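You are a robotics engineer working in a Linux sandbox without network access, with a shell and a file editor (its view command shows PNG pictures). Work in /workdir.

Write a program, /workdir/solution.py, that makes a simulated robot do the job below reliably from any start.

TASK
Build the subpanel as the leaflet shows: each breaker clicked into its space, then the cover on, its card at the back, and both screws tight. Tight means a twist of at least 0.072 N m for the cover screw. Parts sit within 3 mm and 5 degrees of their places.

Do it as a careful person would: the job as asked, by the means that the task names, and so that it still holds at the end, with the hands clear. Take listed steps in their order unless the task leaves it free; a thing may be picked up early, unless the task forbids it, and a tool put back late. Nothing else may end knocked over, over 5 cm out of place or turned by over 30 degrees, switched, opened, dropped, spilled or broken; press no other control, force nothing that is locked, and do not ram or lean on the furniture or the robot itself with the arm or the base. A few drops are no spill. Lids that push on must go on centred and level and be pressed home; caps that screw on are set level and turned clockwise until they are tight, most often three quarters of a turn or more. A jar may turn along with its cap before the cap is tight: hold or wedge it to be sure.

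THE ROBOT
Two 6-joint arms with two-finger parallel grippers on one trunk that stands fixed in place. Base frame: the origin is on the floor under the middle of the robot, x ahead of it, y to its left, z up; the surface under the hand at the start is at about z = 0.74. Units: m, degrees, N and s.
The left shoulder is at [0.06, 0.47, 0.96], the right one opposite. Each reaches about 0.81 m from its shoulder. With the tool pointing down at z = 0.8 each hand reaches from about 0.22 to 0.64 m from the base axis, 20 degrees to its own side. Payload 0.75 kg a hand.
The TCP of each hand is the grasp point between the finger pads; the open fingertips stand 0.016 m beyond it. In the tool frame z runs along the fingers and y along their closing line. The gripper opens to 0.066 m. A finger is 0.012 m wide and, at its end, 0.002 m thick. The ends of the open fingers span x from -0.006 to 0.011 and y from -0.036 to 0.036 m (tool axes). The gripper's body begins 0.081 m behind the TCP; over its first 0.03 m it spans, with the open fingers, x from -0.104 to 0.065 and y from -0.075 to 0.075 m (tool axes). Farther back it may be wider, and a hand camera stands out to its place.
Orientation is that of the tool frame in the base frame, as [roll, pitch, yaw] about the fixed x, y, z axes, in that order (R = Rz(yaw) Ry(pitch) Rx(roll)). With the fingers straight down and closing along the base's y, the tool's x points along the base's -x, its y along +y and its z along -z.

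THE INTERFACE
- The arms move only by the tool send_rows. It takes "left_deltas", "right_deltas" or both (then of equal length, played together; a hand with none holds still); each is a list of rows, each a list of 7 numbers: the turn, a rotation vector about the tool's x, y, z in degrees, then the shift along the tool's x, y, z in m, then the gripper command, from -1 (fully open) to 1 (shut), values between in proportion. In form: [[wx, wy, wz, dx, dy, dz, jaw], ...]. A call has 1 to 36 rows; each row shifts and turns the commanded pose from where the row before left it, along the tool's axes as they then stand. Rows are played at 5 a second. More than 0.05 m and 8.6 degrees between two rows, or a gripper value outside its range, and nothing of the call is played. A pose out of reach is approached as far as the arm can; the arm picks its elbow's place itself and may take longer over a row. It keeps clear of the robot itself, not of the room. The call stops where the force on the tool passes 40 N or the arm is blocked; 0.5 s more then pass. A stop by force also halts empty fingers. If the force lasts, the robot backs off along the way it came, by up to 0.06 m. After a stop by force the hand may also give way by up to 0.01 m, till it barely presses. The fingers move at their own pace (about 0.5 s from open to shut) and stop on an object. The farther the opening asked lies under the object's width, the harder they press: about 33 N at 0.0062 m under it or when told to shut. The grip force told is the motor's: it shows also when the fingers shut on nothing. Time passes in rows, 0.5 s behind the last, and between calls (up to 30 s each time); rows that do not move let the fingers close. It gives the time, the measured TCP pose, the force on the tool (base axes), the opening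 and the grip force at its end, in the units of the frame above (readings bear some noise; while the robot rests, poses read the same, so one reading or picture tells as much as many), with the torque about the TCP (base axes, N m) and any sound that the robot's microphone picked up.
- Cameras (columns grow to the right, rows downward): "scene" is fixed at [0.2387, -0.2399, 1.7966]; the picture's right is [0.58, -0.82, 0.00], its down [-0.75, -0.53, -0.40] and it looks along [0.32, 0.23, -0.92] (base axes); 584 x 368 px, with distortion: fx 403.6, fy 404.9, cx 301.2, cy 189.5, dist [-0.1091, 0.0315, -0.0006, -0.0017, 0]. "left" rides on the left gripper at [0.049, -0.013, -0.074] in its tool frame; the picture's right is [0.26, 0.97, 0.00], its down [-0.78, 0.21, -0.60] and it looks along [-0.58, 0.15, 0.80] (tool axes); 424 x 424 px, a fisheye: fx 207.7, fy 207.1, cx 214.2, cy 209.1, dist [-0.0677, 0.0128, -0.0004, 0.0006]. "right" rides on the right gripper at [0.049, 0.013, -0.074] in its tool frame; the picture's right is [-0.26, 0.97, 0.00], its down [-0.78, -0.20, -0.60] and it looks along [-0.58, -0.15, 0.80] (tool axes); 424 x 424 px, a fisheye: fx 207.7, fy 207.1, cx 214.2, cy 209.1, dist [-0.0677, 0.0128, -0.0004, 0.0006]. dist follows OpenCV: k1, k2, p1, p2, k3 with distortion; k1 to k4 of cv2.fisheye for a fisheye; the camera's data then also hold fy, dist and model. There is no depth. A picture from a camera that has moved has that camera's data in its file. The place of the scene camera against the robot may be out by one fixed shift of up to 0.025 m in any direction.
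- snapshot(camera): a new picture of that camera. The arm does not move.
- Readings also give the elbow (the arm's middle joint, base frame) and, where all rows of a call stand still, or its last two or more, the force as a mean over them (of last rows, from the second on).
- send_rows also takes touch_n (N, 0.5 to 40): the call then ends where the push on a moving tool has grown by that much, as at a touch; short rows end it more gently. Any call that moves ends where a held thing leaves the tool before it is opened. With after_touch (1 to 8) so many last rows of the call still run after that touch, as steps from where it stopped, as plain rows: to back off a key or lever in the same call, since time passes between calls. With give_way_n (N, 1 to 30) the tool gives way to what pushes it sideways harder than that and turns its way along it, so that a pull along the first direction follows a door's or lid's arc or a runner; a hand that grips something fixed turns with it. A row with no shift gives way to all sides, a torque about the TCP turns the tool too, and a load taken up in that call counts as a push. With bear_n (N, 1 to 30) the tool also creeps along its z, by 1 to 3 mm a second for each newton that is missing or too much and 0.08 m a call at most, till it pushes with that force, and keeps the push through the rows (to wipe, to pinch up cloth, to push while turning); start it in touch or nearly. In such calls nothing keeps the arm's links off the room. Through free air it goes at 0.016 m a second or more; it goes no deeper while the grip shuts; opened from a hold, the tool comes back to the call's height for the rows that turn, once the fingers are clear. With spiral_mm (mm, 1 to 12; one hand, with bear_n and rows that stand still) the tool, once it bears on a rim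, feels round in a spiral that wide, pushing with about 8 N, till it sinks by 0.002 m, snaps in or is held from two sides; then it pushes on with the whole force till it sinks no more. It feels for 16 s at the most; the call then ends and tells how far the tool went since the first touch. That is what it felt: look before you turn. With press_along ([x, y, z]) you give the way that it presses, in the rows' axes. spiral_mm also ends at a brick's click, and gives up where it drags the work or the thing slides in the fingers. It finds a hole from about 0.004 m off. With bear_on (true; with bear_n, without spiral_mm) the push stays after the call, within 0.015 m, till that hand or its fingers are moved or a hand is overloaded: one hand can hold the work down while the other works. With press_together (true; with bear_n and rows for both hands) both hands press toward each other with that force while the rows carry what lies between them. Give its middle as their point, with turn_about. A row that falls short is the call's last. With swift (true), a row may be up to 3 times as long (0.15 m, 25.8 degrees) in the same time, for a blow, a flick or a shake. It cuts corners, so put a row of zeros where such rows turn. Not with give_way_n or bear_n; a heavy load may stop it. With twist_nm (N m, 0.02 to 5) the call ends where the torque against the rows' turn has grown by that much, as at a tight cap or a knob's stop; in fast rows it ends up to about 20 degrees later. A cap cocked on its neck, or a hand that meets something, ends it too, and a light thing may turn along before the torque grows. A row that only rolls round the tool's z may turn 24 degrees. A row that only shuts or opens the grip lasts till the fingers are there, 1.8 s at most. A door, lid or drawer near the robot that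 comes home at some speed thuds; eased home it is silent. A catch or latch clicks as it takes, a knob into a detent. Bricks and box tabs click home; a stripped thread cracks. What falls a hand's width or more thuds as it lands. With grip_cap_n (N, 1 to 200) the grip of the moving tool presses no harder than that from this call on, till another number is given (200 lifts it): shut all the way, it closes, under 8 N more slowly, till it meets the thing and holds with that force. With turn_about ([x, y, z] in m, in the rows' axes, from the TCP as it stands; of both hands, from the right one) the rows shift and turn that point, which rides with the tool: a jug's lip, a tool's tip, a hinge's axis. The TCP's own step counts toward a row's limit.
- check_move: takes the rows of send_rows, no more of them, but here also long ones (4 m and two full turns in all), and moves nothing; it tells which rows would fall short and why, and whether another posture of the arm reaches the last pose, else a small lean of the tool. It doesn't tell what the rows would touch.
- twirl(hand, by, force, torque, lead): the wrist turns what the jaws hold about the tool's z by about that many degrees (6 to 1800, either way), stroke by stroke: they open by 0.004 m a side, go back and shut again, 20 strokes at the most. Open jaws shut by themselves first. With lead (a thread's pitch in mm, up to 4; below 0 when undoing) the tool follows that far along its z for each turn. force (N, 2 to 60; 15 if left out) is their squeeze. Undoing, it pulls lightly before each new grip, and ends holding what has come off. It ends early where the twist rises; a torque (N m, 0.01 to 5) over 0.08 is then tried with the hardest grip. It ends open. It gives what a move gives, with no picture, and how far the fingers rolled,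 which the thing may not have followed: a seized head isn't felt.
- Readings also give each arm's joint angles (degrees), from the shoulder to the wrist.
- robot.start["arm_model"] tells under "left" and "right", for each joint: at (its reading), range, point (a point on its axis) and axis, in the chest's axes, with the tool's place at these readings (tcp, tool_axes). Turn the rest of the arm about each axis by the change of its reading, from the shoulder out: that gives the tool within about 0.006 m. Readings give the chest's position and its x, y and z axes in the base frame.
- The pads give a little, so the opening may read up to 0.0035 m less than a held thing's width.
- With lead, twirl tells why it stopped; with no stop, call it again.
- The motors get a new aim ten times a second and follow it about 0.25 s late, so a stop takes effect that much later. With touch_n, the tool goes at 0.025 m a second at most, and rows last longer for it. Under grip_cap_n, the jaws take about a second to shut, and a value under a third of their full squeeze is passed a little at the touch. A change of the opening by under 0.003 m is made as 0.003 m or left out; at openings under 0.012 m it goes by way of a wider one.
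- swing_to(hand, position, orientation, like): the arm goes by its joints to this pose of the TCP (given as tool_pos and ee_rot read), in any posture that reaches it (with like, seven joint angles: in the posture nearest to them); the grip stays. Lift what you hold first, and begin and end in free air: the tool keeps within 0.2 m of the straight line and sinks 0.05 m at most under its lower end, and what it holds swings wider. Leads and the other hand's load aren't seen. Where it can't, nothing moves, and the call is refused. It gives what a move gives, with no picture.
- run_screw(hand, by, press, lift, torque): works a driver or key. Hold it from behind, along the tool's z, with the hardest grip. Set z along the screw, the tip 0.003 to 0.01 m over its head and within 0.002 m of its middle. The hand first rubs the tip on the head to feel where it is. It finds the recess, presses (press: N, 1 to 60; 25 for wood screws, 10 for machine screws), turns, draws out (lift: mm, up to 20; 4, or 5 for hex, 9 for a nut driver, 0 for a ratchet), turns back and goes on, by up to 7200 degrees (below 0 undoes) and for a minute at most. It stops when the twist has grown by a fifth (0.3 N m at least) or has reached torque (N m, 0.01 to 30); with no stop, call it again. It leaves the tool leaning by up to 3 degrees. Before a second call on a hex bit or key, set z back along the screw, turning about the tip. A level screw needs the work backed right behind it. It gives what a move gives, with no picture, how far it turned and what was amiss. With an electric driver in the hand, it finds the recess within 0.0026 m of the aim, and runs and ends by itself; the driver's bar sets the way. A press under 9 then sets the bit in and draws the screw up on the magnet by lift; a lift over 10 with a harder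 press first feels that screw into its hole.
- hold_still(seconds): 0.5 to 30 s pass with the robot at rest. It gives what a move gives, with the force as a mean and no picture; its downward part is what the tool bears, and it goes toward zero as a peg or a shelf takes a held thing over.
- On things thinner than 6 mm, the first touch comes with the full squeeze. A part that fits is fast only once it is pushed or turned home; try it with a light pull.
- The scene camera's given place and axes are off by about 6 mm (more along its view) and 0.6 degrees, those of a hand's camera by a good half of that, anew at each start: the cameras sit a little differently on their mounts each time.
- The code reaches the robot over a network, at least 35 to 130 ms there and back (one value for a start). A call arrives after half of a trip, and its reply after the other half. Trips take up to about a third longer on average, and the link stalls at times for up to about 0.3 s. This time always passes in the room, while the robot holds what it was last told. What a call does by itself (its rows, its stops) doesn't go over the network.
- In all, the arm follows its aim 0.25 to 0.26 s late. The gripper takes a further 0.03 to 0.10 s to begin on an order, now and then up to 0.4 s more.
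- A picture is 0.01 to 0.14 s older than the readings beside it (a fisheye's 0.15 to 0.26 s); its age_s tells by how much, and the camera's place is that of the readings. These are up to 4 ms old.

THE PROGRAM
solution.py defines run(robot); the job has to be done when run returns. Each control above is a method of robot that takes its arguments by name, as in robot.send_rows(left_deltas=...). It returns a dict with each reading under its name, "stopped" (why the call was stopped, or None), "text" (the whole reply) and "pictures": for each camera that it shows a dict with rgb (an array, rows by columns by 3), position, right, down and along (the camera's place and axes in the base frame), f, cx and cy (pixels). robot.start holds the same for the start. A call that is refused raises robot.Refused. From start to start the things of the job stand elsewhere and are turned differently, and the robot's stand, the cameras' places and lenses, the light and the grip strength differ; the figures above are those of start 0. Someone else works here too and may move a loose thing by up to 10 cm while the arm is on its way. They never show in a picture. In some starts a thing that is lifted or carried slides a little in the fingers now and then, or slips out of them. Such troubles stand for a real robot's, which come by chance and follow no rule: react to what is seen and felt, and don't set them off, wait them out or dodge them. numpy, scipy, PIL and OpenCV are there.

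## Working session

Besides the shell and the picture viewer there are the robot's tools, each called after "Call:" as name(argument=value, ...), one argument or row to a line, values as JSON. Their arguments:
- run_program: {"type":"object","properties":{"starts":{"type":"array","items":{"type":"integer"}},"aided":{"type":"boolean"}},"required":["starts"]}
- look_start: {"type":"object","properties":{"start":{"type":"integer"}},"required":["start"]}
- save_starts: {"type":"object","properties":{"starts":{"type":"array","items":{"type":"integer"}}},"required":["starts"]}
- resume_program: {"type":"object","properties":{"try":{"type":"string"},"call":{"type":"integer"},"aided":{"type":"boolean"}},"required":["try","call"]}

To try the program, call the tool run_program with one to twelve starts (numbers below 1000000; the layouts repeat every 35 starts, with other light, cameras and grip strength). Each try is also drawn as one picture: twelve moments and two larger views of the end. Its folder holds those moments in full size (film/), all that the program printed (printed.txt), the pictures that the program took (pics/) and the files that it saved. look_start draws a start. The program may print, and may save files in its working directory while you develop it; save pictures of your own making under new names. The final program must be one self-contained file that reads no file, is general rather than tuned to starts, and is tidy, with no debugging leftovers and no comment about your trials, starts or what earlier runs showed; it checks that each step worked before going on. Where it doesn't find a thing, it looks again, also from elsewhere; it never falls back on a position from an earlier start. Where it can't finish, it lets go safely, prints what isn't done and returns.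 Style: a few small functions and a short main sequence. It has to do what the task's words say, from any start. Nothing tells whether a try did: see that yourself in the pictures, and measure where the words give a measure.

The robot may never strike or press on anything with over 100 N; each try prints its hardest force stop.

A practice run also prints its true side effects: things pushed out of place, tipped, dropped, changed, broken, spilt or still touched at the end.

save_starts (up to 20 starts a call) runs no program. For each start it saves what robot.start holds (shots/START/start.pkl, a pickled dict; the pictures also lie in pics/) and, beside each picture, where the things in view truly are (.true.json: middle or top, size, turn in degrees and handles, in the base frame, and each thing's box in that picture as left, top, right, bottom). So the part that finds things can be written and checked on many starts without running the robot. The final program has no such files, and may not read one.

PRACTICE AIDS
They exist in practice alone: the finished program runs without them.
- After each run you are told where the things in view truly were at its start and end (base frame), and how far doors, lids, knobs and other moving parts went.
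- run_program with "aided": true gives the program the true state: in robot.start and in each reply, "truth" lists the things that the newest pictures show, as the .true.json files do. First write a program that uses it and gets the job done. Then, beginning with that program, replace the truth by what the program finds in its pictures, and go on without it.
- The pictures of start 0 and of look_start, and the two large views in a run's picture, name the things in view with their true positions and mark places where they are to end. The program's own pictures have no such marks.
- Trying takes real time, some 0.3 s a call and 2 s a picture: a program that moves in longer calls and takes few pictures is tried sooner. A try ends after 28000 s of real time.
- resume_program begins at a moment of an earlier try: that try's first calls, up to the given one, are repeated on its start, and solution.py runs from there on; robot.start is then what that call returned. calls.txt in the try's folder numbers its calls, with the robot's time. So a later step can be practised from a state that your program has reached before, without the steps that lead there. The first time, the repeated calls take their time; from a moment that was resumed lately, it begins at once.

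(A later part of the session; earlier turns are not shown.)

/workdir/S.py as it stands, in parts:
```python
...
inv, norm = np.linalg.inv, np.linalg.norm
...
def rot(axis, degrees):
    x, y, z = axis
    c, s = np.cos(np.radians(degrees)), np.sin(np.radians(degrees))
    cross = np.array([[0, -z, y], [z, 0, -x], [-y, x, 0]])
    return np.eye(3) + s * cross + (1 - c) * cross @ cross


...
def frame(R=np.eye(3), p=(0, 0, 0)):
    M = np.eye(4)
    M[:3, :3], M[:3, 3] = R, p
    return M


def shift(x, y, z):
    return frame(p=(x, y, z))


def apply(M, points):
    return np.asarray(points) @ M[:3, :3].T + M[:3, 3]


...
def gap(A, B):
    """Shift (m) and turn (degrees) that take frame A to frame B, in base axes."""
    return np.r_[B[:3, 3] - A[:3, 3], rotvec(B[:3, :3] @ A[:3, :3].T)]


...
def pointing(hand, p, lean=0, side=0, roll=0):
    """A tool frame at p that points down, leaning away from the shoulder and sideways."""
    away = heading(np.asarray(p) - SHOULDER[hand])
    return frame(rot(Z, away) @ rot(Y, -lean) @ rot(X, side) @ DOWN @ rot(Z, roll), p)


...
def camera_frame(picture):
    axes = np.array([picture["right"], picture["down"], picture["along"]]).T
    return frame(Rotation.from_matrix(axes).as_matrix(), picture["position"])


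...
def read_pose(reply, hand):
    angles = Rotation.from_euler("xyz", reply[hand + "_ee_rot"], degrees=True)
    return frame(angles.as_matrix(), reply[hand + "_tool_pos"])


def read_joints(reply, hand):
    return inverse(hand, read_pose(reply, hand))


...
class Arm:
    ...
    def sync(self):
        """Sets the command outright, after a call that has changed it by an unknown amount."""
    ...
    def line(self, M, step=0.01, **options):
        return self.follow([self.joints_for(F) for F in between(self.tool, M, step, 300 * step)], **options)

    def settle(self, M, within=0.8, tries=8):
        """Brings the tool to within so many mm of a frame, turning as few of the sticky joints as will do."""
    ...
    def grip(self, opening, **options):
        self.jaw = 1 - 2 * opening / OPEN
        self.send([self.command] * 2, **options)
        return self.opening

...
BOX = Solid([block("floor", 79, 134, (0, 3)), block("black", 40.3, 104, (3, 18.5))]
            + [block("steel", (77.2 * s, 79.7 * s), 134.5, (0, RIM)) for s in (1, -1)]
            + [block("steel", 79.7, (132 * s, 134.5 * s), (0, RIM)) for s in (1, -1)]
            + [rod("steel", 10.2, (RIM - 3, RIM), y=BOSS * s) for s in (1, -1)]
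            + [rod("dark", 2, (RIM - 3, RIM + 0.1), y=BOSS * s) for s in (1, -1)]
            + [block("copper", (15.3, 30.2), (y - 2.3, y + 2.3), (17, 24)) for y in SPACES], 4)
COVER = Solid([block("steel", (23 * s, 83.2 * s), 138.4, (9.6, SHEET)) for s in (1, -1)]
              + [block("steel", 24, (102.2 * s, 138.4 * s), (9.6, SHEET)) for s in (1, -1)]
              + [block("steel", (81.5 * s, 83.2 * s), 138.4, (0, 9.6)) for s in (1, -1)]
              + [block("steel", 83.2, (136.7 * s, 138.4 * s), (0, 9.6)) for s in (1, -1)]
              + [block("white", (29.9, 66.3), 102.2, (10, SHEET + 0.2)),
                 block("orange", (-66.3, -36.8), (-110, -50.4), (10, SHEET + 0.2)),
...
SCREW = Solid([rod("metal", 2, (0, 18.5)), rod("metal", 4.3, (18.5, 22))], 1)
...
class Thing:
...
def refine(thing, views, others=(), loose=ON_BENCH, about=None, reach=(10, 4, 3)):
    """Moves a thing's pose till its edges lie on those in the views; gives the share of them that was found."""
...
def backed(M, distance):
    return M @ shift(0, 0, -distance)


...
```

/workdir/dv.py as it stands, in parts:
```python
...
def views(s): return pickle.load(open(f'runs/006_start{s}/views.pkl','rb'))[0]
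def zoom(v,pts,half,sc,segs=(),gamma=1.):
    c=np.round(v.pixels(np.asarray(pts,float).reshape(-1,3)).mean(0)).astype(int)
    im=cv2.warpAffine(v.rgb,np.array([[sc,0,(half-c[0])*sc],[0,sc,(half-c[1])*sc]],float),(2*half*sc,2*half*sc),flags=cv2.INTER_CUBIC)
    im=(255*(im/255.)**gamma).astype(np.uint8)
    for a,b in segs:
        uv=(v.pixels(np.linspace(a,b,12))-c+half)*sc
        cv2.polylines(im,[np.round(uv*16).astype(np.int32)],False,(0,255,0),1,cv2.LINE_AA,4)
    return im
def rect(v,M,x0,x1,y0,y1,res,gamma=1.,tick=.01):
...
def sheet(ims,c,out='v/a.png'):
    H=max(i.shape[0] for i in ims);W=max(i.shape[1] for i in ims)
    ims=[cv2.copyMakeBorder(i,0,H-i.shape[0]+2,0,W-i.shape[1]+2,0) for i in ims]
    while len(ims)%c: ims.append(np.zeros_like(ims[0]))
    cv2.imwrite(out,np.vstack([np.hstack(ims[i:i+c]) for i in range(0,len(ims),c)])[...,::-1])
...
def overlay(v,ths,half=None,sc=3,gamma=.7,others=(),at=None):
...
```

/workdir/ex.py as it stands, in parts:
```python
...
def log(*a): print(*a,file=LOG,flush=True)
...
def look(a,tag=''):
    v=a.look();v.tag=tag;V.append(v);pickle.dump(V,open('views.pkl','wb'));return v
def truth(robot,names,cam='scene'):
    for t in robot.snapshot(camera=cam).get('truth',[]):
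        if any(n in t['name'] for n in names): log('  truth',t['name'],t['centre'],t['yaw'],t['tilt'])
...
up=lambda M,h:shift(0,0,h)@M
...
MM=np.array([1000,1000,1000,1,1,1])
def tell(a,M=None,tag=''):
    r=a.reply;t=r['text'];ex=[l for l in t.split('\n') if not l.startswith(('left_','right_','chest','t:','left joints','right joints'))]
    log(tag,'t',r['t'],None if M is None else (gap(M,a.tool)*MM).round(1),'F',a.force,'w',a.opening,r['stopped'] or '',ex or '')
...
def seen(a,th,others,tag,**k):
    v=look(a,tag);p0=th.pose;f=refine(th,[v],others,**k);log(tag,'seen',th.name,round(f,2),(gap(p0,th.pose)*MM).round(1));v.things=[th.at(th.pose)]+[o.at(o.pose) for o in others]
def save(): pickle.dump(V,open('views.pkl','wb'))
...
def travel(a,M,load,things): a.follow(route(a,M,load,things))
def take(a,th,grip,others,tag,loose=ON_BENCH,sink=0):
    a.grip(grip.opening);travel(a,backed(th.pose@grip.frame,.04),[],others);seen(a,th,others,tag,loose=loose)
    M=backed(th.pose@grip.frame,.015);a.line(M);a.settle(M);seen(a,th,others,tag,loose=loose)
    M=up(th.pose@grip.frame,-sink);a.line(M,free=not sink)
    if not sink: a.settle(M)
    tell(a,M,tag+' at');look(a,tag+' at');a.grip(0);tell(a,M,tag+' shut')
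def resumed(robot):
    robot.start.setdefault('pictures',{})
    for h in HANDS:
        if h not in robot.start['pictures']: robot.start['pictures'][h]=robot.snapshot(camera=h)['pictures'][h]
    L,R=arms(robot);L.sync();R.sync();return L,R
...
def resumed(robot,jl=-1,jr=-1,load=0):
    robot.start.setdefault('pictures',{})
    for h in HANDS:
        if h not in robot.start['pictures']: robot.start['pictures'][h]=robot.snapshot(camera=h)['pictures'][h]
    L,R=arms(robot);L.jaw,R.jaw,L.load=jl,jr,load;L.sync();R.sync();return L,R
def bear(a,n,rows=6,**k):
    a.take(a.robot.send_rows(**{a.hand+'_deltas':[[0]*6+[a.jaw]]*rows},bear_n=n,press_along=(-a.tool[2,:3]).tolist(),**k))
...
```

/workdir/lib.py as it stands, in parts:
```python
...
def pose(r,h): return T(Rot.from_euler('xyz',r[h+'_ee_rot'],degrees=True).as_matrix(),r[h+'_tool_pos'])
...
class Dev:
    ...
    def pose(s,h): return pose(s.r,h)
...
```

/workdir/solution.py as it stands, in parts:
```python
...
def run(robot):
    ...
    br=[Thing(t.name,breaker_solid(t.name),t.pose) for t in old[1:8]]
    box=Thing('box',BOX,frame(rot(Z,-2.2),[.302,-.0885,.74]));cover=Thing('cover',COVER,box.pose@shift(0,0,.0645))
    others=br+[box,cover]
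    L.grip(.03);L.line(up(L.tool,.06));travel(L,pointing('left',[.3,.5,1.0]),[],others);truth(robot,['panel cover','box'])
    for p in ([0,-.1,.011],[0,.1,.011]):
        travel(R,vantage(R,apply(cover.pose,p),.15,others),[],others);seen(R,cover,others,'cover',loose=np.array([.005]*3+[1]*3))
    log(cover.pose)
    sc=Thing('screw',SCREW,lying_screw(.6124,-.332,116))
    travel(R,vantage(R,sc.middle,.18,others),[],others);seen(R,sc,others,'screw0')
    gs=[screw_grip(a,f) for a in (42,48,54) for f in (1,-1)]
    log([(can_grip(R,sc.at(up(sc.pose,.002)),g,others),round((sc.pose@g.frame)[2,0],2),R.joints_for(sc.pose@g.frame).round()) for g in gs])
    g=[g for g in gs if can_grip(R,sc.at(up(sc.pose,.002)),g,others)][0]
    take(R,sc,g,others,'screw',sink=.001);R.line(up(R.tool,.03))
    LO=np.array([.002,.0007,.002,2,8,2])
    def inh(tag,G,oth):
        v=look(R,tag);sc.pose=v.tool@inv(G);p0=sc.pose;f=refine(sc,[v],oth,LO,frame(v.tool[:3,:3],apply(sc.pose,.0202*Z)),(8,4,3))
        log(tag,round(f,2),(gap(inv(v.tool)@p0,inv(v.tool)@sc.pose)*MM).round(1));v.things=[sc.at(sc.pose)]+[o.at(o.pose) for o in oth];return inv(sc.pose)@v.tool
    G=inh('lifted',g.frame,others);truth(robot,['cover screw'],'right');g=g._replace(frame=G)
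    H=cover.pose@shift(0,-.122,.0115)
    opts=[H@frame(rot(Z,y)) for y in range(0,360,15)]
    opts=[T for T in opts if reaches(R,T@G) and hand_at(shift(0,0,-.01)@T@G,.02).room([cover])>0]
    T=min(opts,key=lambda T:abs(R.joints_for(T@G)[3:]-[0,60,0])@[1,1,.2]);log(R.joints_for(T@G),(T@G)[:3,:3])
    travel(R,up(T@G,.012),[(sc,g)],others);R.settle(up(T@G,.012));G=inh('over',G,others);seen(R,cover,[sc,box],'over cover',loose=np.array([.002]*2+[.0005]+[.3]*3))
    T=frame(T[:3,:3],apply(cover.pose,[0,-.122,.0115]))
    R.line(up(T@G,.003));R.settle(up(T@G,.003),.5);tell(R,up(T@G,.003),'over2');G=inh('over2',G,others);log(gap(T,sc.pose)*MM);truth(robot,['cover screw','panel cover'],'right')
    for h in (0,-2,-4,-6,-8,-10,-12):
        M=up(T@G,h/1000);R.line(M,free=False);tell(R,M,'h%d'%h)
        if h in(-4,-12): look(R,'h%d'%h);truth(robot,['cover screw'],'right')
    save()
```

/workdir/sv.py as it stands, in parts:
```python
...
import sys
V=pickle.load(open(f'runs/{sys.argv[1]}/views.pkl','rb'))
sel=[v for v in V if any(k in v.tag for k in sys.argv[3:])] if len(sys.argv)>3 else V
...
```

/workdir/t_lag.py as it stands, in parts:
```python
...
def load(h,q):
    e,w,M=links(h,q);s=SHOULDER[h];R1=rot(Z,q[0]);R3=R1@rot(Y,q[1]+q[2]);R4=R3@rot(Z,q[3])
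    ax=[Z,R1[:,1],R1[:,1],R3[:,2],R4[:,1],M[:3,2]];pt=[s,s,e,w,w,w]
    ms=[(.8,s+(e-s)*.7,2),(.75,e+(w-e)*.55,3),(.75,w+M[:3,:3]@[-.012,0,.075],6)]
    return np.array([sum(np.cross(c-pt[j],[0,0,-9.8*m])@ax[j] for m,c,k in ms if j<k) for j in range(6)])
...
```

```bash
cd /workdir; cat runs/018_start0/log.txt; tail -1 runs/018_start0/calls.txt; cat > zv.py <<'E'
"""zoomed views round the fingertips: zv.py RUN cols half scale tags..."""
from dv import *
import sys
V=pickle.load(open(f'runs/{sys.argv[1]}/views.pkl','rb'));half,sc=int(sys.argv[3]),int(sys.argv[4]);ims=[]
for v in V:
    if len(sys.argv)>5 and not any(v.tag.startswith(k) for k in sys.argv[5:]): continue
    th=getattr(v,'things',None);at=th[0].middle if th and th[0].solid.radius<.07 else apply(v.tool,[.003,0,.02])
    im=overlay(v,th[:1],half,sc,.7,th[1:],at) if th else zoom(v,at,half,sc,gamma=.7)
    cv2.putText(im,v.tag,(3,14),0,.5,(255,255,0));ims.append(im)
sheet(ims,int(sys.argv[2]))
E
python3 zv.py 018_start0 4 50 3 screw lifted over h-
```

```text
  truth panel cover [0.301, -0.092, 0.821] -93.0 0
  truth subpanel box [0.3, -0.091, 0.777] -93.0 0
cover seen cover 0.85 [ 0.7 -0.2  1.2  0.1  0.2 -0.6]
cover seen cover 0.89 [ 0.3 -0.4 -1.3 -0.  -0.2  0. ]
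[[ 0.9988  0.0485  0.0004  0.303 ]
 [-0.0485  0.9988 -0.0016 -0.0891]
 [-0.0005  0.0016  1.      0.8044]
 [ 0.      0.      0.      1.    ]]
screw0 seen screw 0.68 [-1.2  1.4 -0.2  0.   0.   2.5]
[(False, np.float64(0.64), array([ 28.,  60.,  60., -45.,  69., -68.])), (False, np.float64(-0.64), array([ 27.,  60.,  60., -45.,  69., 112.])), (True, np.float64(0.56), array([ 26.,  59.,  60., -39.,  67., -72.])), (True, np.float64(-0.56), array([ 25.,  58.,  60., -39.,  67., 107.])), (True, np.float64(0.47), array([ 24.,  58.,  60., -33.,  65., -78.])), (True, np.float64(-0.47), array([ 23.,  57.,  60., -33.,  65., 102.]))]
screw seen screw 0.59 [ 0.1 -1.8 -1.6  0.1  0.1  0.8]
screw seen screw 0.74 [-0.7  0.8 -2.2  0.1  0.1 -2.7]
screw at t 640.5 [-1.   1.4  4.4  0.   0.  -0.1] F [-14.2  -4.7   8.3] w 0.023  
screw shut t 641.9 [-0.8  0.5  4.7  0.   0.  -0.2] F [-9.  -2.7  6.3] w 0.0079  
lifted 0.87 [-2.8 -0.4  4.4  0.1 -9.4 -0.7]
  truth cover screw [0.743, -0.447, 0.743] -167.0 82
  truth cover screw [0.61, -0.348, 0.774] -1.0 82
  truth cover screw holder [0.65, -0.43, 0.749] -90.0 0
[  25.6363   20.1022  116.6223   40.7899   64.9353 -129.5784] [[ 0.5159 -0.7455 -0.422 ]
 [-0.5857 -0.6664  0.4614]
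 [-0.6252  0.0091 -0.7804]]
over 0.74 [ -0.5  -3.4  -2.5   0.7 -12.6  -0.2]
over cover seen cover 0.83 [ 1.1 -0.1  0.7 -0.2 -0.3 -0.2]
over2 t 657.9 [ 0.2 -0.3  0.5  0.1 -0.  -0.1] F [ 3.9  3.6 -1.8] w 0.0079  
over2 0.87 [-3.6  2.7  0.1 -3.4 -5.   1.5]
[-2.9099  0.2451  4.634   1.3915  5.9051 -0.1965]
  truth panel cover [0.301, -0.092, 0.821] -93.0 0
  truth cover screw [0.293, -0.217, 0.831] -32.0 22
  truth cover screw holder [0.65, -0.43, 0.749] -90.0 0
h0 t 659.8 [ 0.2 -0.3 -0.2 -0.  -0.1  0.1] F [ 4.8  3.8 -2.4] w 0.0079  
h-2 t 661.0 [-0.4  0.9  1.1  0.4 -0.   0. ] F [1.4 1.  8. ] w 0.0079  
h-4 t 662.3 [-0.3  2.1  2.2  0.3  0.1  0. ] F [-7.3 -3.5  7.8] w 0.0079  
  truth cover screw [0.296, -0.217, 0.826] -30.0 37
  truth cover screw holder [0.65, -0.43, 0.749] -90.0 0
h-6 t 663.7 [ 0.5  2.3  3.5  0.5 -0.3  0.3] F [ 0.1  3.9 10.4] w 0.0079  
h-8 t 665.0 [ 0.9  0.   1.4  0.1 -0.2  0.1] F [0.  2.9 5.5] w 0.0079  
h-10 t 666.2 [-0.1  0.7  0.9  0.2 -0.3  0.1] F [ 0.  -0.2  6. ] w 0.0079  
h-12 t 667.4 [ 0.   0.4  0.9  0.1 -0.1 -0. ] F [-2.5 -2.1  4.2] w 0.0079  
  truth cover screw [0.299, -0.221, 0.821] -6.0 73
  truth cover screw holder [0.65, -0.43, 0.749] -90.0 0
348 667.7 s snapshot
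```

View /workdir/v/a.png

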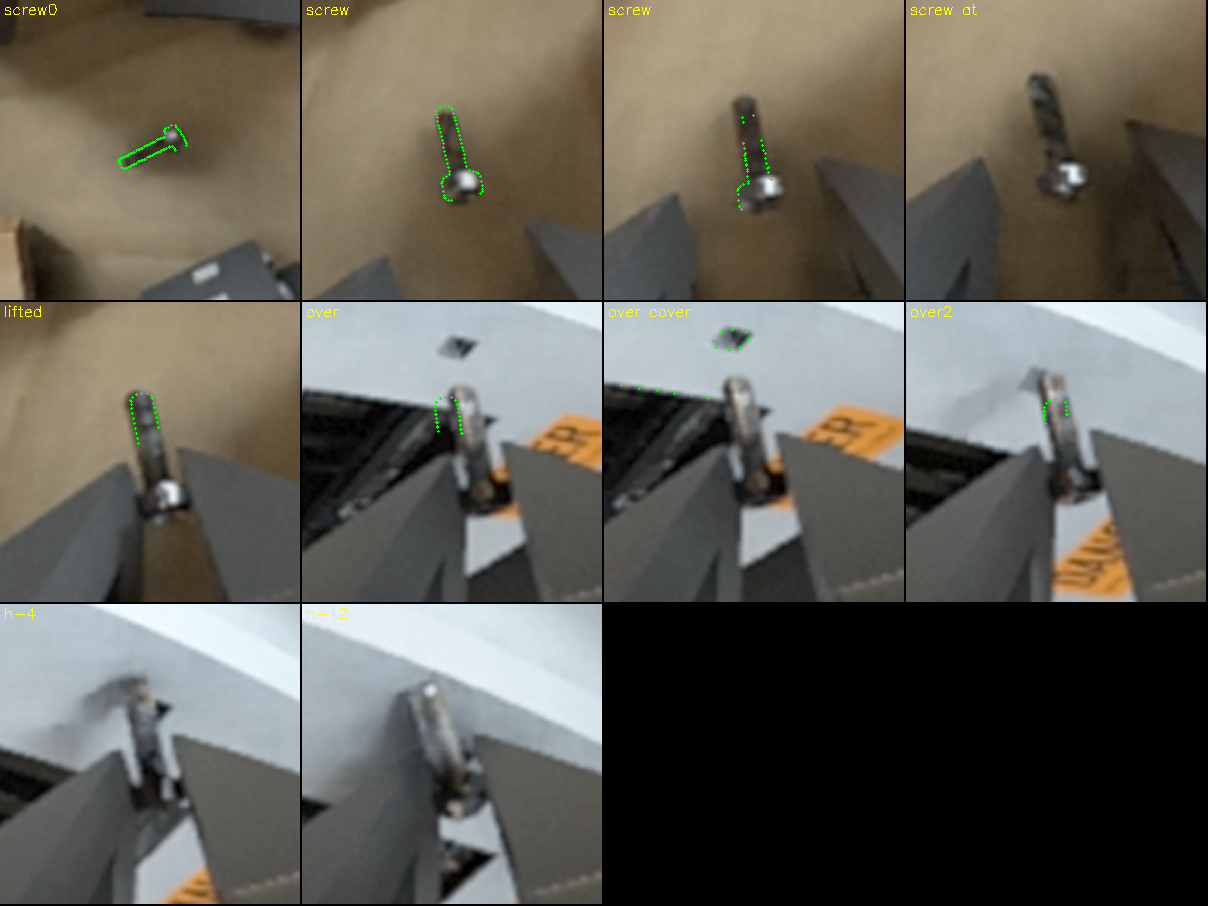

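```bash
cd /workdir; python3 - <<'E'
s=open('solution.py').read()
s=s.replace("seen(R,sc,others,'screw0')","FL=np.array([.01,.01,1e-5,.01,.01,20]);seen(R,sc,others,'screw0',loose=FL)")
s=s.replace("take(R,sc,g,others,'screw',sink=.001);R.line(up(R.tool,.03))","take(R,sc,g,others,'screw',FL,sink=.001);seen(R,sc,others,'screw held',loose=FL*[.2,.2,1,1,1,.2]);G=inv(sc.pose)@V[-1].tool;log(gap(inv(g.frame),inv(G))*MM);R.line(up(R.tool,.03))")
s=s.replace("LO=np.array([.002,.0007,.002,2,8,2])","LO=np.array([1e-6]*3+[1e-3]*3)").replace("G=inh('lifted',g.frame,others)","G=inh('lifted',G,others)")
s=s.replace("    save()","    R.grip(.018);R.line(backed(R.tool,.03));look(R,'h-free');truth(robot,['cover screw'],'right');save()")
open('solution.py','w').write(s)
E
```

```text
(no output)
```

Call:
resume_program(
  try="017_start0",
  call=300,
  aided=true,
)

```text
start 0: the program crashed; ended at 644 s after 28 calls; force stops 0; side effects: sub screw2 is still touched; picture: runs/019_start0/film.png
truly, at the start (base frame, m): panel cover middle [0.714, 0.253, 0.756], turned -107.0 degrees; double breaker middle [0.686, -0.311, 0.765], turned -64.0 degrees; single breaker middle [0.526, 0.136, 0.752], turned 10.0 degrees; single breaker middle [0.524, -0.308, 0.752], turned -4.0 degrees; single breaker middle [0.415, 0.16, 0.752], turned -102.0 degrees; single breaker middle [0.529, -0.392, 0.782], turned -98.0 degrees; single breaker middle [0.532, 0.278, 0.752], turned -2.0 degrees; single breaker middle [0.549, -0.47, 0.752], turned 169.0 degrees; panel screwdriver middle [0.465, -0.1, 0.755], turned -112.0 degrees; subpanel box middle [0.62, -0.1, 0.777], turned -90.0 degrees
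truly, at the end (base frame, m): panel cover middle [0.301, -0.092, 0.821], turned -93.0 degrees; double breaker middle [0.686, -0.311, 0.765], turned -64.0 degrees; single breaker middle [0.526, 0.136, 0.752], turned 10.0 degrees; single breaker middle [0.524, -0.308, 0.752], turned -4.0 degrees; single breaker middle [0.415, 0.16, 0.752], turned -102.0 degrees; single breaker middle [0.529, -0.392, 0.782], turned -98.0 degrees; single breaker middle [0.512, 0.257, 0.752], turned -2.0 degrees; single breaker middle [0.549, -0.47, 0.752], turned 169.0 degrees; cover screw middle [0.743, -0.447, 0.743], turned -167.0 degrees; cover screw middle [0.61, -0.346, 0.775], turned -2.0 degrees; cover screw holder middle [0.65, -0.43, 0.749], turned -90.0 degrees; leaflet middle [0.873, -0.149, 0.873], turned -88.0 degrees; subpanel box middle [0.3, -0.091, 0.777], turned -93.0 degrees; cable staple box middle [0.92, -0.62, 0.755], turned -98.0 degrees
Traceback (most recent call last):
  File "solution.py", line 27, in run
    T=min(opts,key=lambda T:abs(R.joints_for(T@G)[3:]-[0,60,0])@[1,1,.2]);log(R.joints_for(T@G),(T@G)[:3,:3])
ValueError: min() iterable argument is empty
```

```bash
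cd /workdir; grep -v holder runs/019_start0/log.txt | tail -n +11; tail -1 runs/019_start0/calls.txt; python3 zv.py 019_start0 4 50 3 "screw h" lifted over h-
```

```text
screw seen screw 0.67 [ 0.8 -0.4 -0.   0.   0.   5. ]
screw seen screw 0.72 [-1.2  0.3 -0.   0.   0.  -4. ]
screw at t 640.2 [-0.1 -0.1  0.8  0.3  0.  -0.2] F [-10.6  -4.9   3.1] w 0.0223  
screw shut t 641.6 [-0.1 -0.4  0.7  0.2 -0.1 -0.4] F [-10.   -4.4   4.1] w 0.0079  
screw held seen screw 0.81 [ 0.   0.8 -0.   0.   0.   1. ]
[-1.7982 -0.0169 -1.1763  0.6016  0.2056 -1.3749]
lifted 0.86 [ 0.  0.  0. -0.  0.  0.]
  truth cover screw [0.743, -0.447, 0.743] -167.0 82
  truth cover screw [0.61, -0.346, 0.775] -2.0 81
328 644.1 s snapshot
```

View /workdir/v/a.png

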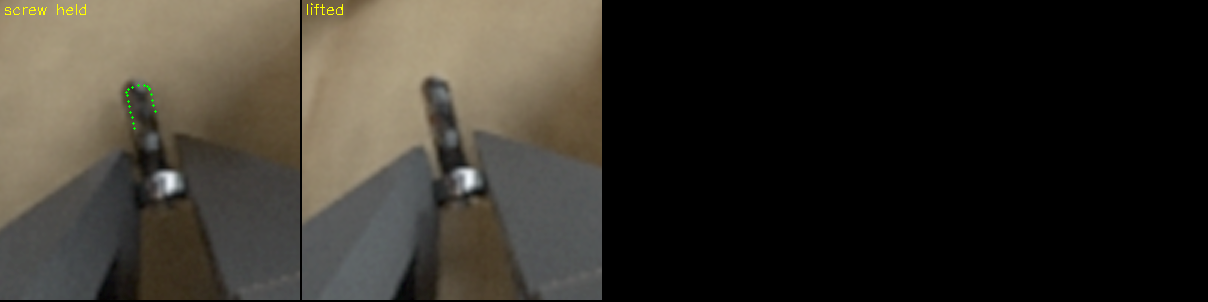

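```bash
cd /workdir; sed -i 's/shift(0,0,-.01)@T@G/shift(0,0,-.005)@T@G/' solution.py
```

```text
(no output)
```

Call:
resume_program(
  try="017_start0",
  call=300,
  aided=true,
)

```text
start 0: the program ran to its end; ended at 667 s after 50 calls; force stops 0; side effects: none; picture: runs/020_start0/film.png
truly, at the start (base frame, m): panel cover middle [0.714, 0.253, 0.756], turned -107.0 degrees; double breaker middle [0.686, -0.311, 0.765], turned -64.0 degrees; single breaker middle [0.526, 0.136, 0.752], turned 10.0 degrees; single breaker middle [0.524, -0.308, 0.752], turned -4.0 degrees; single breaker middle [0.415, 0.16, 0.752], turned -102.0 degrees; single breaker middle [0.529, -0.392, 0.782], turned -98.0 degrees; single breaker middle [0.532, 0.278, 0.752], turned -2.0 degrees; single breaker middle [0.549, -0.47, 0.752], turned 169.0 degrees; panel screwdriver middle [0.465, -0.1, 0.755], turned -112.0 degrees; subpanel box middle [0.62, -0.1, 0.777], turned -90.0 degrees
truly, at the end (base frame, m): panel cover middle [0.301, -0.092, 0.821], turned -93.0 degrees; double breaker middle [0.686, -0.311, 0.765], turned -64.0 degrees; single breaker middle [0.526, 0.136, 0.752], turned 10.0 degrees; single breaker middle [0.524, -0.308, 0.752], turned -4.0 degrees; single breaker middle [0.415, 0.16, 0.752], turned -102.0 degrees; single breaker middle [0.529, -0.392, 0.782], turned -98.0 degrees; single breaker middle [0.512, 0.257, 0.752], turned -2.0 degrees; single breaker middle [0.549, -0.47, 0.752], turned 169.0 degrees; cover screw middle [0.289, -0.208, 0.819], turned -46.0 degrees; subpanel box middle [0.3, -0.091, 0.777], turned -93.0 degrees; cover screw holder middle [0.65, -0.43, 0.749], turned -90.0 degrees
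```

```bash
cd /workdir; grep -v "holder\|0.743, -0.447" runs/020_start0/log.txt | tail -n +15; tail -1 runs/020_start0/calls.txt; python3 zv.py 020_start0 4 50 3 "screw h" lifted over h-
```

```text
screw held seen screw 0.67 [ 0.2 -0.1 -0.   0.   0.   0.7]
[-1.4915  1.2755 -0.8623  0.2432 -0.1252 -0.8876]
lifted 0.72 [-0. -0. -0.  0. -0. -0.]
  truth cover screw [0.609, -0.345, 0.773] -3.0 82
[  22.2332   25.1091  114.9706   46.8846   70.8607 -136.561 ] [[ 0.44   -0.745  -0.5014]
 [-0.5059 -0.6669  0.5471]
 [-0.7419  0.0129 -0.6704]]
over 0.56 [ 0.  0.  0. -0.  0.  0.]
over cover seen cover 0.85 [ 0.8 -0.1  0.8 -0.1 -0.2 -0.2]
over2 t 653.5 [ 0.3  0.2  0.1 -0.3 -0.3  0.3] F [-5.  -2.3  1. ] w 0.0079  
over2 0.78 [ 0. -0. -0.  0.  0. -0.]
[ 1.2954 -0.1298  2.6581 -0.2582 -0.3602  0.2422]
  truth panel cover [0.301, -0.092, 0.821] -93.0 0
  truth cover screw [0.296, -0.213, 0.829] -32.0 1
h0 t 655.1 [ 0.7  0.2  0.8  0.2 -0.4  0.1] F [-0.3  0.3  4.2] w 0.0079  
h-2 t 656.3 [ 0.8  0.2  2.8  0.2 -0.2 -0.2] F [-0.7 -1.6  7.3] w 0.0079  
h-4 t 657.5 [ 0.2  1.1  4.7  0.6 -0.4  0.1] F [-0.1 -0.7 11.7] w 0.0079  
  truth cover screw [0.296, -0.212, 0.827] -32.0 3
h-6 t 659.0 [-0.7  2.8  6.1  0.6 -0.2  0.3] F [-2.1  0.1 14.3] w 0.0079  
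h-8 t 660.3 [-1.6  2.5  5.2  0.5  0.2  0.4] F [-5.  -0.8 16. ] w 0.0079  
h-10 t 661.5 [-1.9  2.6  6.7  0.8  0.2  0.5] F [-3.1  0.2 17.3] w 0.0079  
h-12 t 662.8 [-2.   3.   8.3  0.9  0.2  0.4] F [-3.3  2.1 17.2] w 0.0079  
  truth cover screw [0.294, -0.211, 0.825] -32.0 13
  truth cover screw [0.289, -0.208, 0.819] -46.0 77
350 666.6 s snapshot
```

View /workdir/v/a.png

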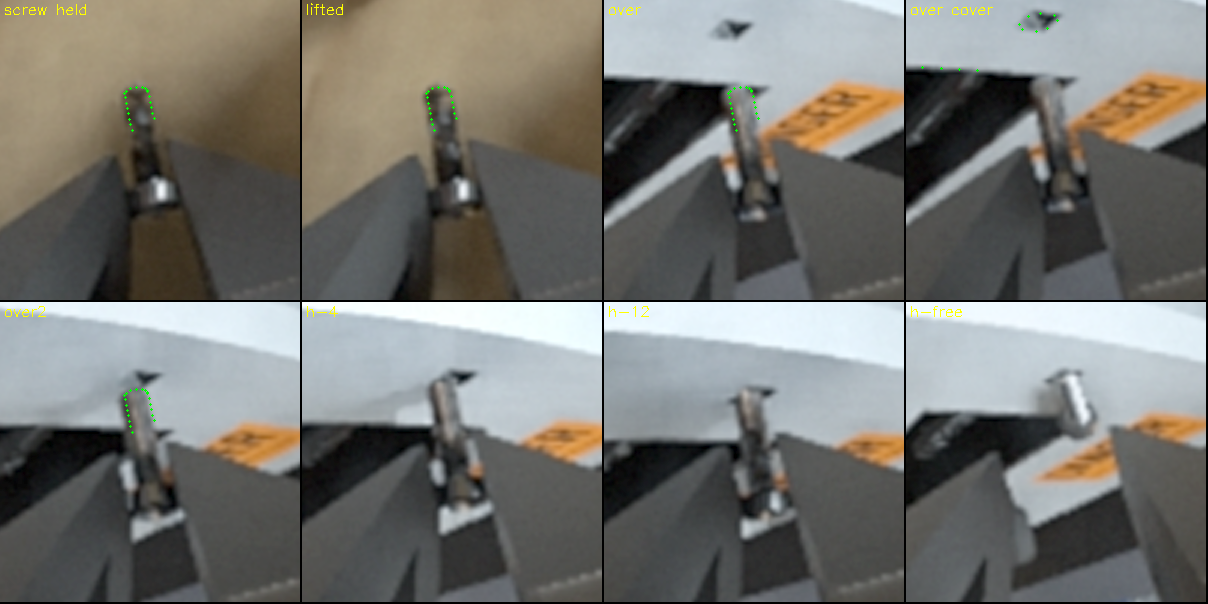

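```bash
cd /workdir; cat > t1.py <<'E'
from dv import *
V=[v for v in pickle.load(open('runs/010_start0/views.pkl','rb')) if v.tag=='box']
b=Thing('box',BOX,frame(rot(Z,2),[.4151,-.1061,.74]));refine(b,V)
ims=[]
for y in(.122,-.122):
    p=apply(b.pose,[0,y,.074]);Vs=sorted(V,key=lambda v:norm(v.camera[:3,3]-p))[:3]
    ims+=[rect(v,b.pose@shift(0,y,.074),-.015,.015,-.015,.015,.000125,.8,.005) for v in Vs]
W=pickle.load(open('runs/020_start0/views.pkl','rb'));c=W[1].things[0]
ims+=[rect(v,c.pose@shift(0,y,.0115),-.015,.015,-.015,.015,.000125,.8,.005) for v,y in zip(W[:2],(-.122,.122))]
sheet(ims,4)
E
python3 t1.py; grep -n " 65[0-4]\." runs/020_start0/calls.txt
```

```text
329:329 650.7 s send_rows
330:330 652.0 s send_rows
331:331 652.1 s snapshot
332:332 652.2 s snapshot
333:333 653.5 s send_rows
334:334 653.6 s snapshot
335:335 653.8 s snapshot
```

View /workdir/v/a.png

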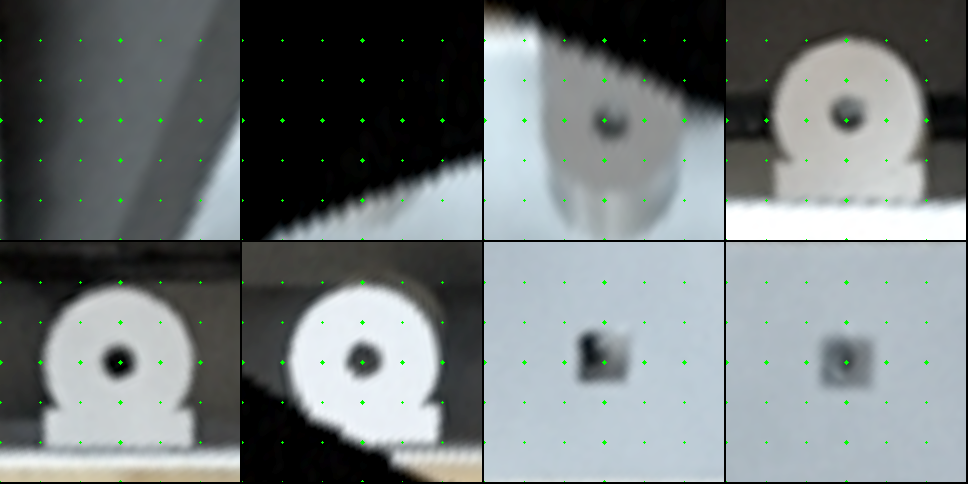

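```bash
cd /workdir; cat > solution.py <<'E'
import sys; sys.path.insert(0,'/workdir')
from ex import *
def run(robot):
    p0=read_pose(robot.start,'right')
    for k in range(3): log(gap(p0,read_pose(robot.hold_still(seconds=.5),'right'))*MM)
    v=robot.snapshot(camera='right');log(gap(p0,read_pose(v,'right'))*MM if 'right_tool_pos' in v else None)
    L,R=resumed(robot,-1,1,0);v=look(R,'a');log('view-arm',gap(R.tool,v.tool)*MM)
    M0=R.tool;truth(robot,['cover screw'],'right')
    M=shift(-.0015,0,0)@M0;R.line(up(M,.002));R.settle(M,.4);tell(R,M,'over');v=look(R,'over');log('view-arm',gap(R.tool,v.tool)*MM);truth(robot,['cover screw'],'right')
    for h in (2,4,6,8):
        F=up(M,-h/1000);R.line(F,free=False);tell(R,M,'h%d'%h)
    look(R,'h8');truth(robot,['cover screw'],'right')
    bear(R,5,spiral_mm=2.5);tell(R,M,'spiral');look(R,'hs');truth(robot,['cover screw'],'right')
    R.sync();R.grip(.018);look(R,'h-open');truth(robot,['cover screw'],'right');R.line(backed(R.tool,.03));look(R,'h-free');truth(robot,['cover screw'],'right');save()
E
```

```text
(no output)
```

Call:
resume_program(
  try="020_start0",
  call=333,
  aided=true,
)

```text
start 0: the program ran to its end; ended at 700 s after 37 calls; force stops 0; side effects: none; picture: runs/021_start0/film.png
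truly, at the start (base frame, m): panel cover middle [0.714, 0.253, 0.756], turned -107.0 degrees; double breaker middle [0.686, -0.311, 0.765], turned -64.0 degrees; single breaker middle [0.526, 0.136, 0.752], turned 10.0 degrees; single breaker middle [0.524, -0.308, 0.752], turned -4.0 degrees; single breaker middle [0.415, 0.16, 0.752], turned -102.0 degrees; single breaker middle [0.529, -0.392, 0.782], turned -98.0 degrees; single breaker middle [0.532, 0.278, 0.752], turned -2.0 degrees; single breaker middle [0.549, -0.47, 0.752], turned 169.0 degrees; panel screwdriver middle [0.465, -0.1, 0.755], turned -112.0 degrees; subpanel box middle [0.62, -0.1, 0.777], turned -90.0 degrees
truly, at the end (base frame, m): panel cover middle [0.301, -0.092, 0.821], turned -93.0 degrees; double breaker middle [0.686, -0.311, 0.765], turned -64.0 degrees; single breaker middle [0.526, 0.136, 0.752], turned 10.0 degrees; single breaker middle [0.524, -0.308, 0.752], turned -4.0 degrees; single breaker middle [0.415, 0.16, 0.752], turned -102.0 degrees; single breaker middle [0.529, -0.392, 0.782], turned -98.0 degrees; single breaker middle [0.512, 0.257, 0.752], turned -2.0 degrees; single breaker middle [0.549, -0.47, 0.752], turned 169.0 degrees; cover screw middle [0.293, -0.213, 0.814], turned -30.0 degrees; subpanel box middle [0.3, -0.091, 0.777], turned -93.0 degrees; cover screw holder middle [0.65, -0.43, 0.749], turned -90.0 degrees
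```

```bash
cd /workdir; grep -v "holder\|0.743, -0.447" runs/021_start0/log.txt; tail -1 runs/021_start0/calls.txt; python3 zv.py 021_start0 5 45 3 over h
```

```text
[ 0.5     0.2    -0.1     0.0052 -0.1679  0.0524]
[ 0.8     0.2     0.2     0.0053 -0.1679  0.1524]
[ 0.9     0.3     0.1     0.0472 -0.2208  0.0786]
None
view-arm [ 0.6075  0.0706 -0.6375  0.0772 -0.0768 -0.0694]
  truth cover screw [0.296, -0.215, 0.829] -33.0 3
over t 670.7 [-0.3 -0.6 -0.5  0.9  0.6 -0.4] F [0.9 0.3 1.9] w 0.0079  
view-arm [ 0.6447 -0.0743 -0.3829  0.0349 -0.0617 -0.087 ]
  truth cover screw [0.294, -0.215, 0.828] -34.0 3
h2 t 672.2 [ 1.3 -0.4 -1.9 -0.3 -0.5 -0. ] F [ 1.4 -0.7 -3.1] w 0.0079  
h4 t 673.5 [-0.5  0.6 -3.6  0.1 -0.1  0.2] F [2.2 0.7 3.6] w 0.0079  
h6 t 674.7 [-0.4  0.7 -3.7  0.2  0.   0.1] F [-0.2  0.3  8.2] w 0.0079  
h8 t 676.0 [-0.4  1.3 -4.   0.4  0.2 -0.1] F [ 0.6 -0.5 12.6] w 0.0079  
  truth cover screw [0.294, -0.214, 0.825] -34.0 4
spiral t 694.2 [ -0.7   0.1 -12.6   0.9   0.5  -1. ] F [7.  7.1 6.1] w 0.0079  ['the right tool went since the first touch: [-0.0001, -0.0006, -0.0001]']
  truth cover screw [0.294, -0.213, 0.816] -34.0 5
  truth cover screw [0.293, -0.213, 0.814] -30.0 0
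  truth cover screw [0.293, -0.213, 0.814] -30.0 0
370 700.0 s snapshot
```

View /workdir/v/a.png

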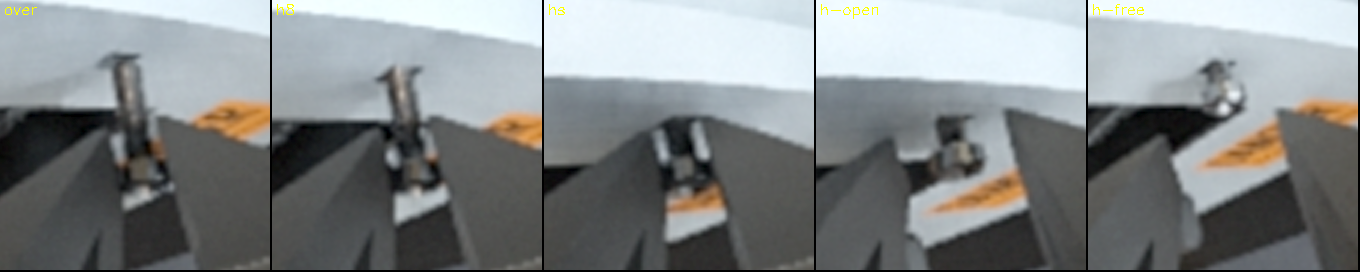

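```bash
cd /workdir
cat > solution.py <<'E'
import sys; sys.path.insert(0,'/workdir')
from ex import *
def run(robot):
    L,R=resumed(robot,-1,-.4,0)
    for k in range(3):
        R.take(robot.hold_still(seconds=2));p=robot.snapshot(camera='right')['pictures']['right'];log('mount',gap(R.mount,inv(read_pose(R.reply,'right'))@camera_frame(p))*MM)
        R.line(up(R.tool,.015))
    box=Thing('box',BOX,frame(rot(Z,-2.2),[.302,-.0885,.74]));cover=Thing('cover',COVER,frame(rot(Z,-2.8),[.303,-.0891,.8045]));others=[box,cover]
    H=apply(cover.pose,[-.001,-.122,.0115]);R.grip(.02)
    M=pointing('right',H+[0,0,.0165+.03],0,0,-60);travel(R,M,[],others);R.line(up(M,-.015));R.settle(up(M,-.015));seen(R,cover,[box],'over',loose=np.array([.002]*2+[.0005]+[.3]*3))
    H=apply(cover.pose,[-.001,-.122,.0115]);M=pointing('right',H+[0,0,.0165+.004],0,0,-60);R.line(M);R.settle(M,.5);tell(R,M,'at');look(R,'at')
    for k in range(4):
        R.take(robot.twirl(hand='right',by=1080,force=15,torque=.1,lead=.7));tell(R,M,'twirl');log(R.reply['right_torque'],R.q);look(R,'tw');truth(robot,['cover screw','panel cover'],'right')
    save()
E
```

```text
(no output)
```

Call:
resume_program(
  try="021_start0",
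  call=370,
  aided=true,
)

```text
start 0: the program ran to its end; ended at 982 s after 35 calls; force stops 0; side effects: none; picture: runs/022_start0/film.png
truly, at the start (base frame, m): panel cover middle [0.714, 0.253, 0.756], turned -107.0 degrees; double breaker middle [0.686, -0.311, 0.765], turned -64.0 degrees; single breaker middle [0.526, 0.136, 0.752], turned 10.0 degrees; single breaker middle [0.524, -0.308, 0.752], turned -4.0 degrees; single breaker middle [0.415, 0.16, 0.752], turned -102.0 degrees; single breaker middle [0.529, -0.392, 0.782], turned -98.0 degrees; single breaker middle [0.532, 0.278, 0.752], turned -2.0 degrees; single breaker middle [0.549, -0.47, 0.752], turned 169.0 degrees; panel screwdriver middle [0.465, -0.1, 0.755], turned -112.0 degrees; subpanel box middle [0.62, -0.1, 0.777], turned -90.0 degrees
truly, at the end (base frame, m): panel cover middle [0.299, -0.094, 0.821], turned -94.0 degrees; double breaker middle [0.686, -0.311, 0.765], turned -64.0 degrees; single breaker middle [0.526, 0.136, 0.752], turned 10.0 degrees; single breaker middle [0.524, -0.308, 0.752], turned -4.0 degrees; single breaker middle [0.415, 0.16, 0.752], turned -102.0 degrees; single breaker middle [0.529, -0.392, 0.782], turned -98.0 degrees; single breaker middle [0.512, 0.257, 0.752], turned -2.0 degrees; single breaker middle [0.549, -0.47, 0.752], turned 169.0 degrees; cover screw middle [0.29, -0.214, 0.809], turned -57.0 degrees; subpanel box middle [0.299, -0.093, 0.777], turned -94.0 degrees; cover screw holder middle [0.65, -0.43, 0.749], turned -90.0 degrees
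```

```bash
cd /workdir; grep -v "holder\|0.743, -0.447" runs/022_start0/log.txt; tail -1 runs/022_start0/calls.txt; python3 zv.py 022_start0 5 45 3 at tw
```

```text
mount [ 0.7737 -0.1185 -0.0995  0.1921  0.0323  0.0304]
mount [ 0.7044 -0.6088 -0.0657  0.1453 -0.0054 -0.0122]
mount [ 0.6059 -0.5499 -0.1643  0.0922  0.015  -0.0226]
over seen cover 0.8 [ 0.8 -0.   0.2 -0.1  0.  -0.2]
at t 730.0 [ 0.3 -0.2  0.9  0.6 -0.1  0.2] F [ 2.6  2.5 -1.9] w 0.0198  
twirl t 829.7 [   2.6   -1.7   -0.8    1.6    1.  -111.2] F [ 1.8  1.4 -0.1] w 0.0659 it turns too hard, or the strokes slip, at about 0.09 N m ['fingers rolled: 792.0', 'strokes: 8', 'stopped: it turns too hard, or the strokes slip, at about 0.09 N m']
[0.05, 0.03, -0.08] [ 46.5772  13.032  119.6972  -0.4896  47.244   52.21  ]
  truth panel cover [0.3, -0.093, 0.821] -94.0 0
  truth cover screw [0.291, -0.214, 0.812] 149.0 0
twirl t 846.2 [  -4.3   -0.    -1.5    1.2    0.2 -115.9] F [ 0.6  2.  -0.8] w 0.0148 the twist at the wrist rose to the torque asked for ['fingers rolled: 65.0', 'strokes: 2', 'stopped: the twist at the wrist rose to the torque asked for']
[-0.13, 0.07, -0.01] [ 47.9388  12.879  120.1019  -1.3383  47.4712  58.852 ]
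  truth panel cover [0.3, -0.093, 0.821] -94.0 0
  truth cover screw [0.291, -0.214, 0.812] 85.0 0
twirl t 914.0 [  -4.2    0.2   -2.7    1.     0.1 -108.5] F [-1.5 -0.7  0.8] w 0.0353  ['fingers rolled: 534.0', 'strokes: 8']
[-0.09, 0.03, 0.0] [ 47.9612  13.1492 119.9922  -1.3676  47.4622  51.495 ]
  truth panel cover [0.3, -0.093, 0.821] -94.0 0
  truth cover screw [0.291, -0.214, 0.81] -130.0 0
twirl t 981.5 [ -4.1  -0.2  -4.3   0.6  -0.7 -14.3] F [1.  1.8 1.6] w 0.0148 the twist at the wrist rose to the torque asked for ['fingers rolled: 686.0', 'strokes: 9', 'stopped: the twist at the wrist rose to the torque asked for']
[-0.13, 0.05, 0.02] [ 47.9681  13.3326 120.1241  -1.5245  47.1459 -42.5934]
  truth panel cover [0.299, -0.094, 0.821] -94.0 0
  truth cover screw [0.29, -0.214, 0.809] -57.0 0
405 981.8 s snapshot
```

View /workdir/v/a.png

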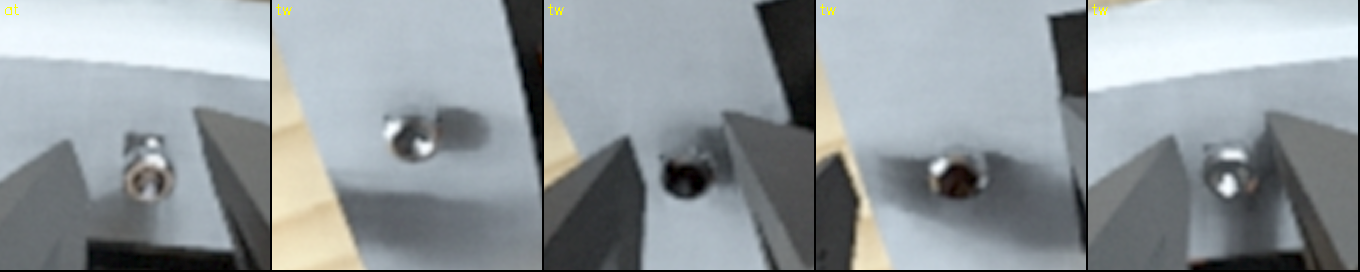

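```bash
cd /workdir; cat > solution.py <<'E'
import sys; sys.path.insert(0,'/workdir')
from ex import *
def run(robot):
    r=robot.start
    def scr():
        for t in robot.snapshot(camera='right').get('truth',[]):
            if t['name']=='cover screw' and t['centre'][0]<.4: return t['centre'],t['yaw']
    def rows(rs,tag):
        r=robot.send_rows(right_deltas=rs);q=read_joints(r,'right')
        log(tag,'q6 %.1f'%q[5],'Tz',r['right_torque'][2],'F',r['right_contact_force'],'w',r['right_width'],r['right_grip_force'],r['right_tool_pos'],scr(),[l for l in r['text'].split('\n') if 'heard' in l or 'stopped' in l] or '')
    op=1-2*.016/.066
    for k in range(4):
        rows([[0,0,-20,0,0,0,op]]*4+[[0]*6+[op]]*2,'back')
        rows([[0]*6+[1]]*3,'shut')
        for i in range(8): rows([[0,0,5,0,0,0,1]]*2+[[0]*6+[1]]*3,' turn')
        rows([[0]*6+[op]]*3,'open')
E
```

```text
(no output)
```

Call:
resume_program(
  try="022_start0",
  call=405,
  aided=true,
)

```text
start 0: the program ran to its end; ended at 1060 s after 88 calls; force stops 0; side effects: none; picture: runs/023_start0/film.png
truly, at the start (base frame, m): panel cover middle [0.714, 0.253, 0.756], turned -107.0 degrees; double breaker middle [0.686, -0.311, 0.765], turned -64.0 degrees; single breaker middle [0.526, 0.136, 0.752], turned 10.0 degrees; single breaker middle [0.524, -0.308, 0.752], turned -4.0 degrees; single breaker middle [0.415, 0.16, 0.752], turned -102.0 degrees; single breaker middle [0.529, -0.392, 0.782], turned -98.0 degrees; single breaker middle [0.532, 0.278, 0.752], turned -2.0 degrees; single breaker middle [0.549, -0.47, 0.752], turned 169.0 degrees; panel screwdriver middle [0.465, -0.1, 0.755], turned -112.0 degrees; subpanel box middle [0.62, -0.1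, 0.777], turned -90.0 degrees
truly, at the end (base frame, m): panel cover middle [0.299, -0.094, 0.821], turned -94.0 degrees; double breaker middle [0.686, -0.311, 0.765], turned -64.0 degrees; single breaker middle [0.526, 0.136, 0.752], turned 10.0 degrees; single breaker middle [0.524, -0.308, 0.752], turned -4.0 degrees; single breaker middle [0.415, 0.16, 0.752], turned -102.0 degrees; single breaker middle [0.529, -0.392, 0.782], turned -98.0 degrees; single breaker middle [0.512, 0.257, 0.752], turned -2.0 degrees; single breaker middle [0.549, -0.47, 0.752], turned 169.0 degrees; cover screw middle [0.29, -0.214, 0.809], turned -59.0 degrees; subpanel box middle [0.299, -0.093, 0.777], turned -94.0 degrees; cover screw holder middle [0.65, -0.43, 0.749], turned -90.0 degrees
```

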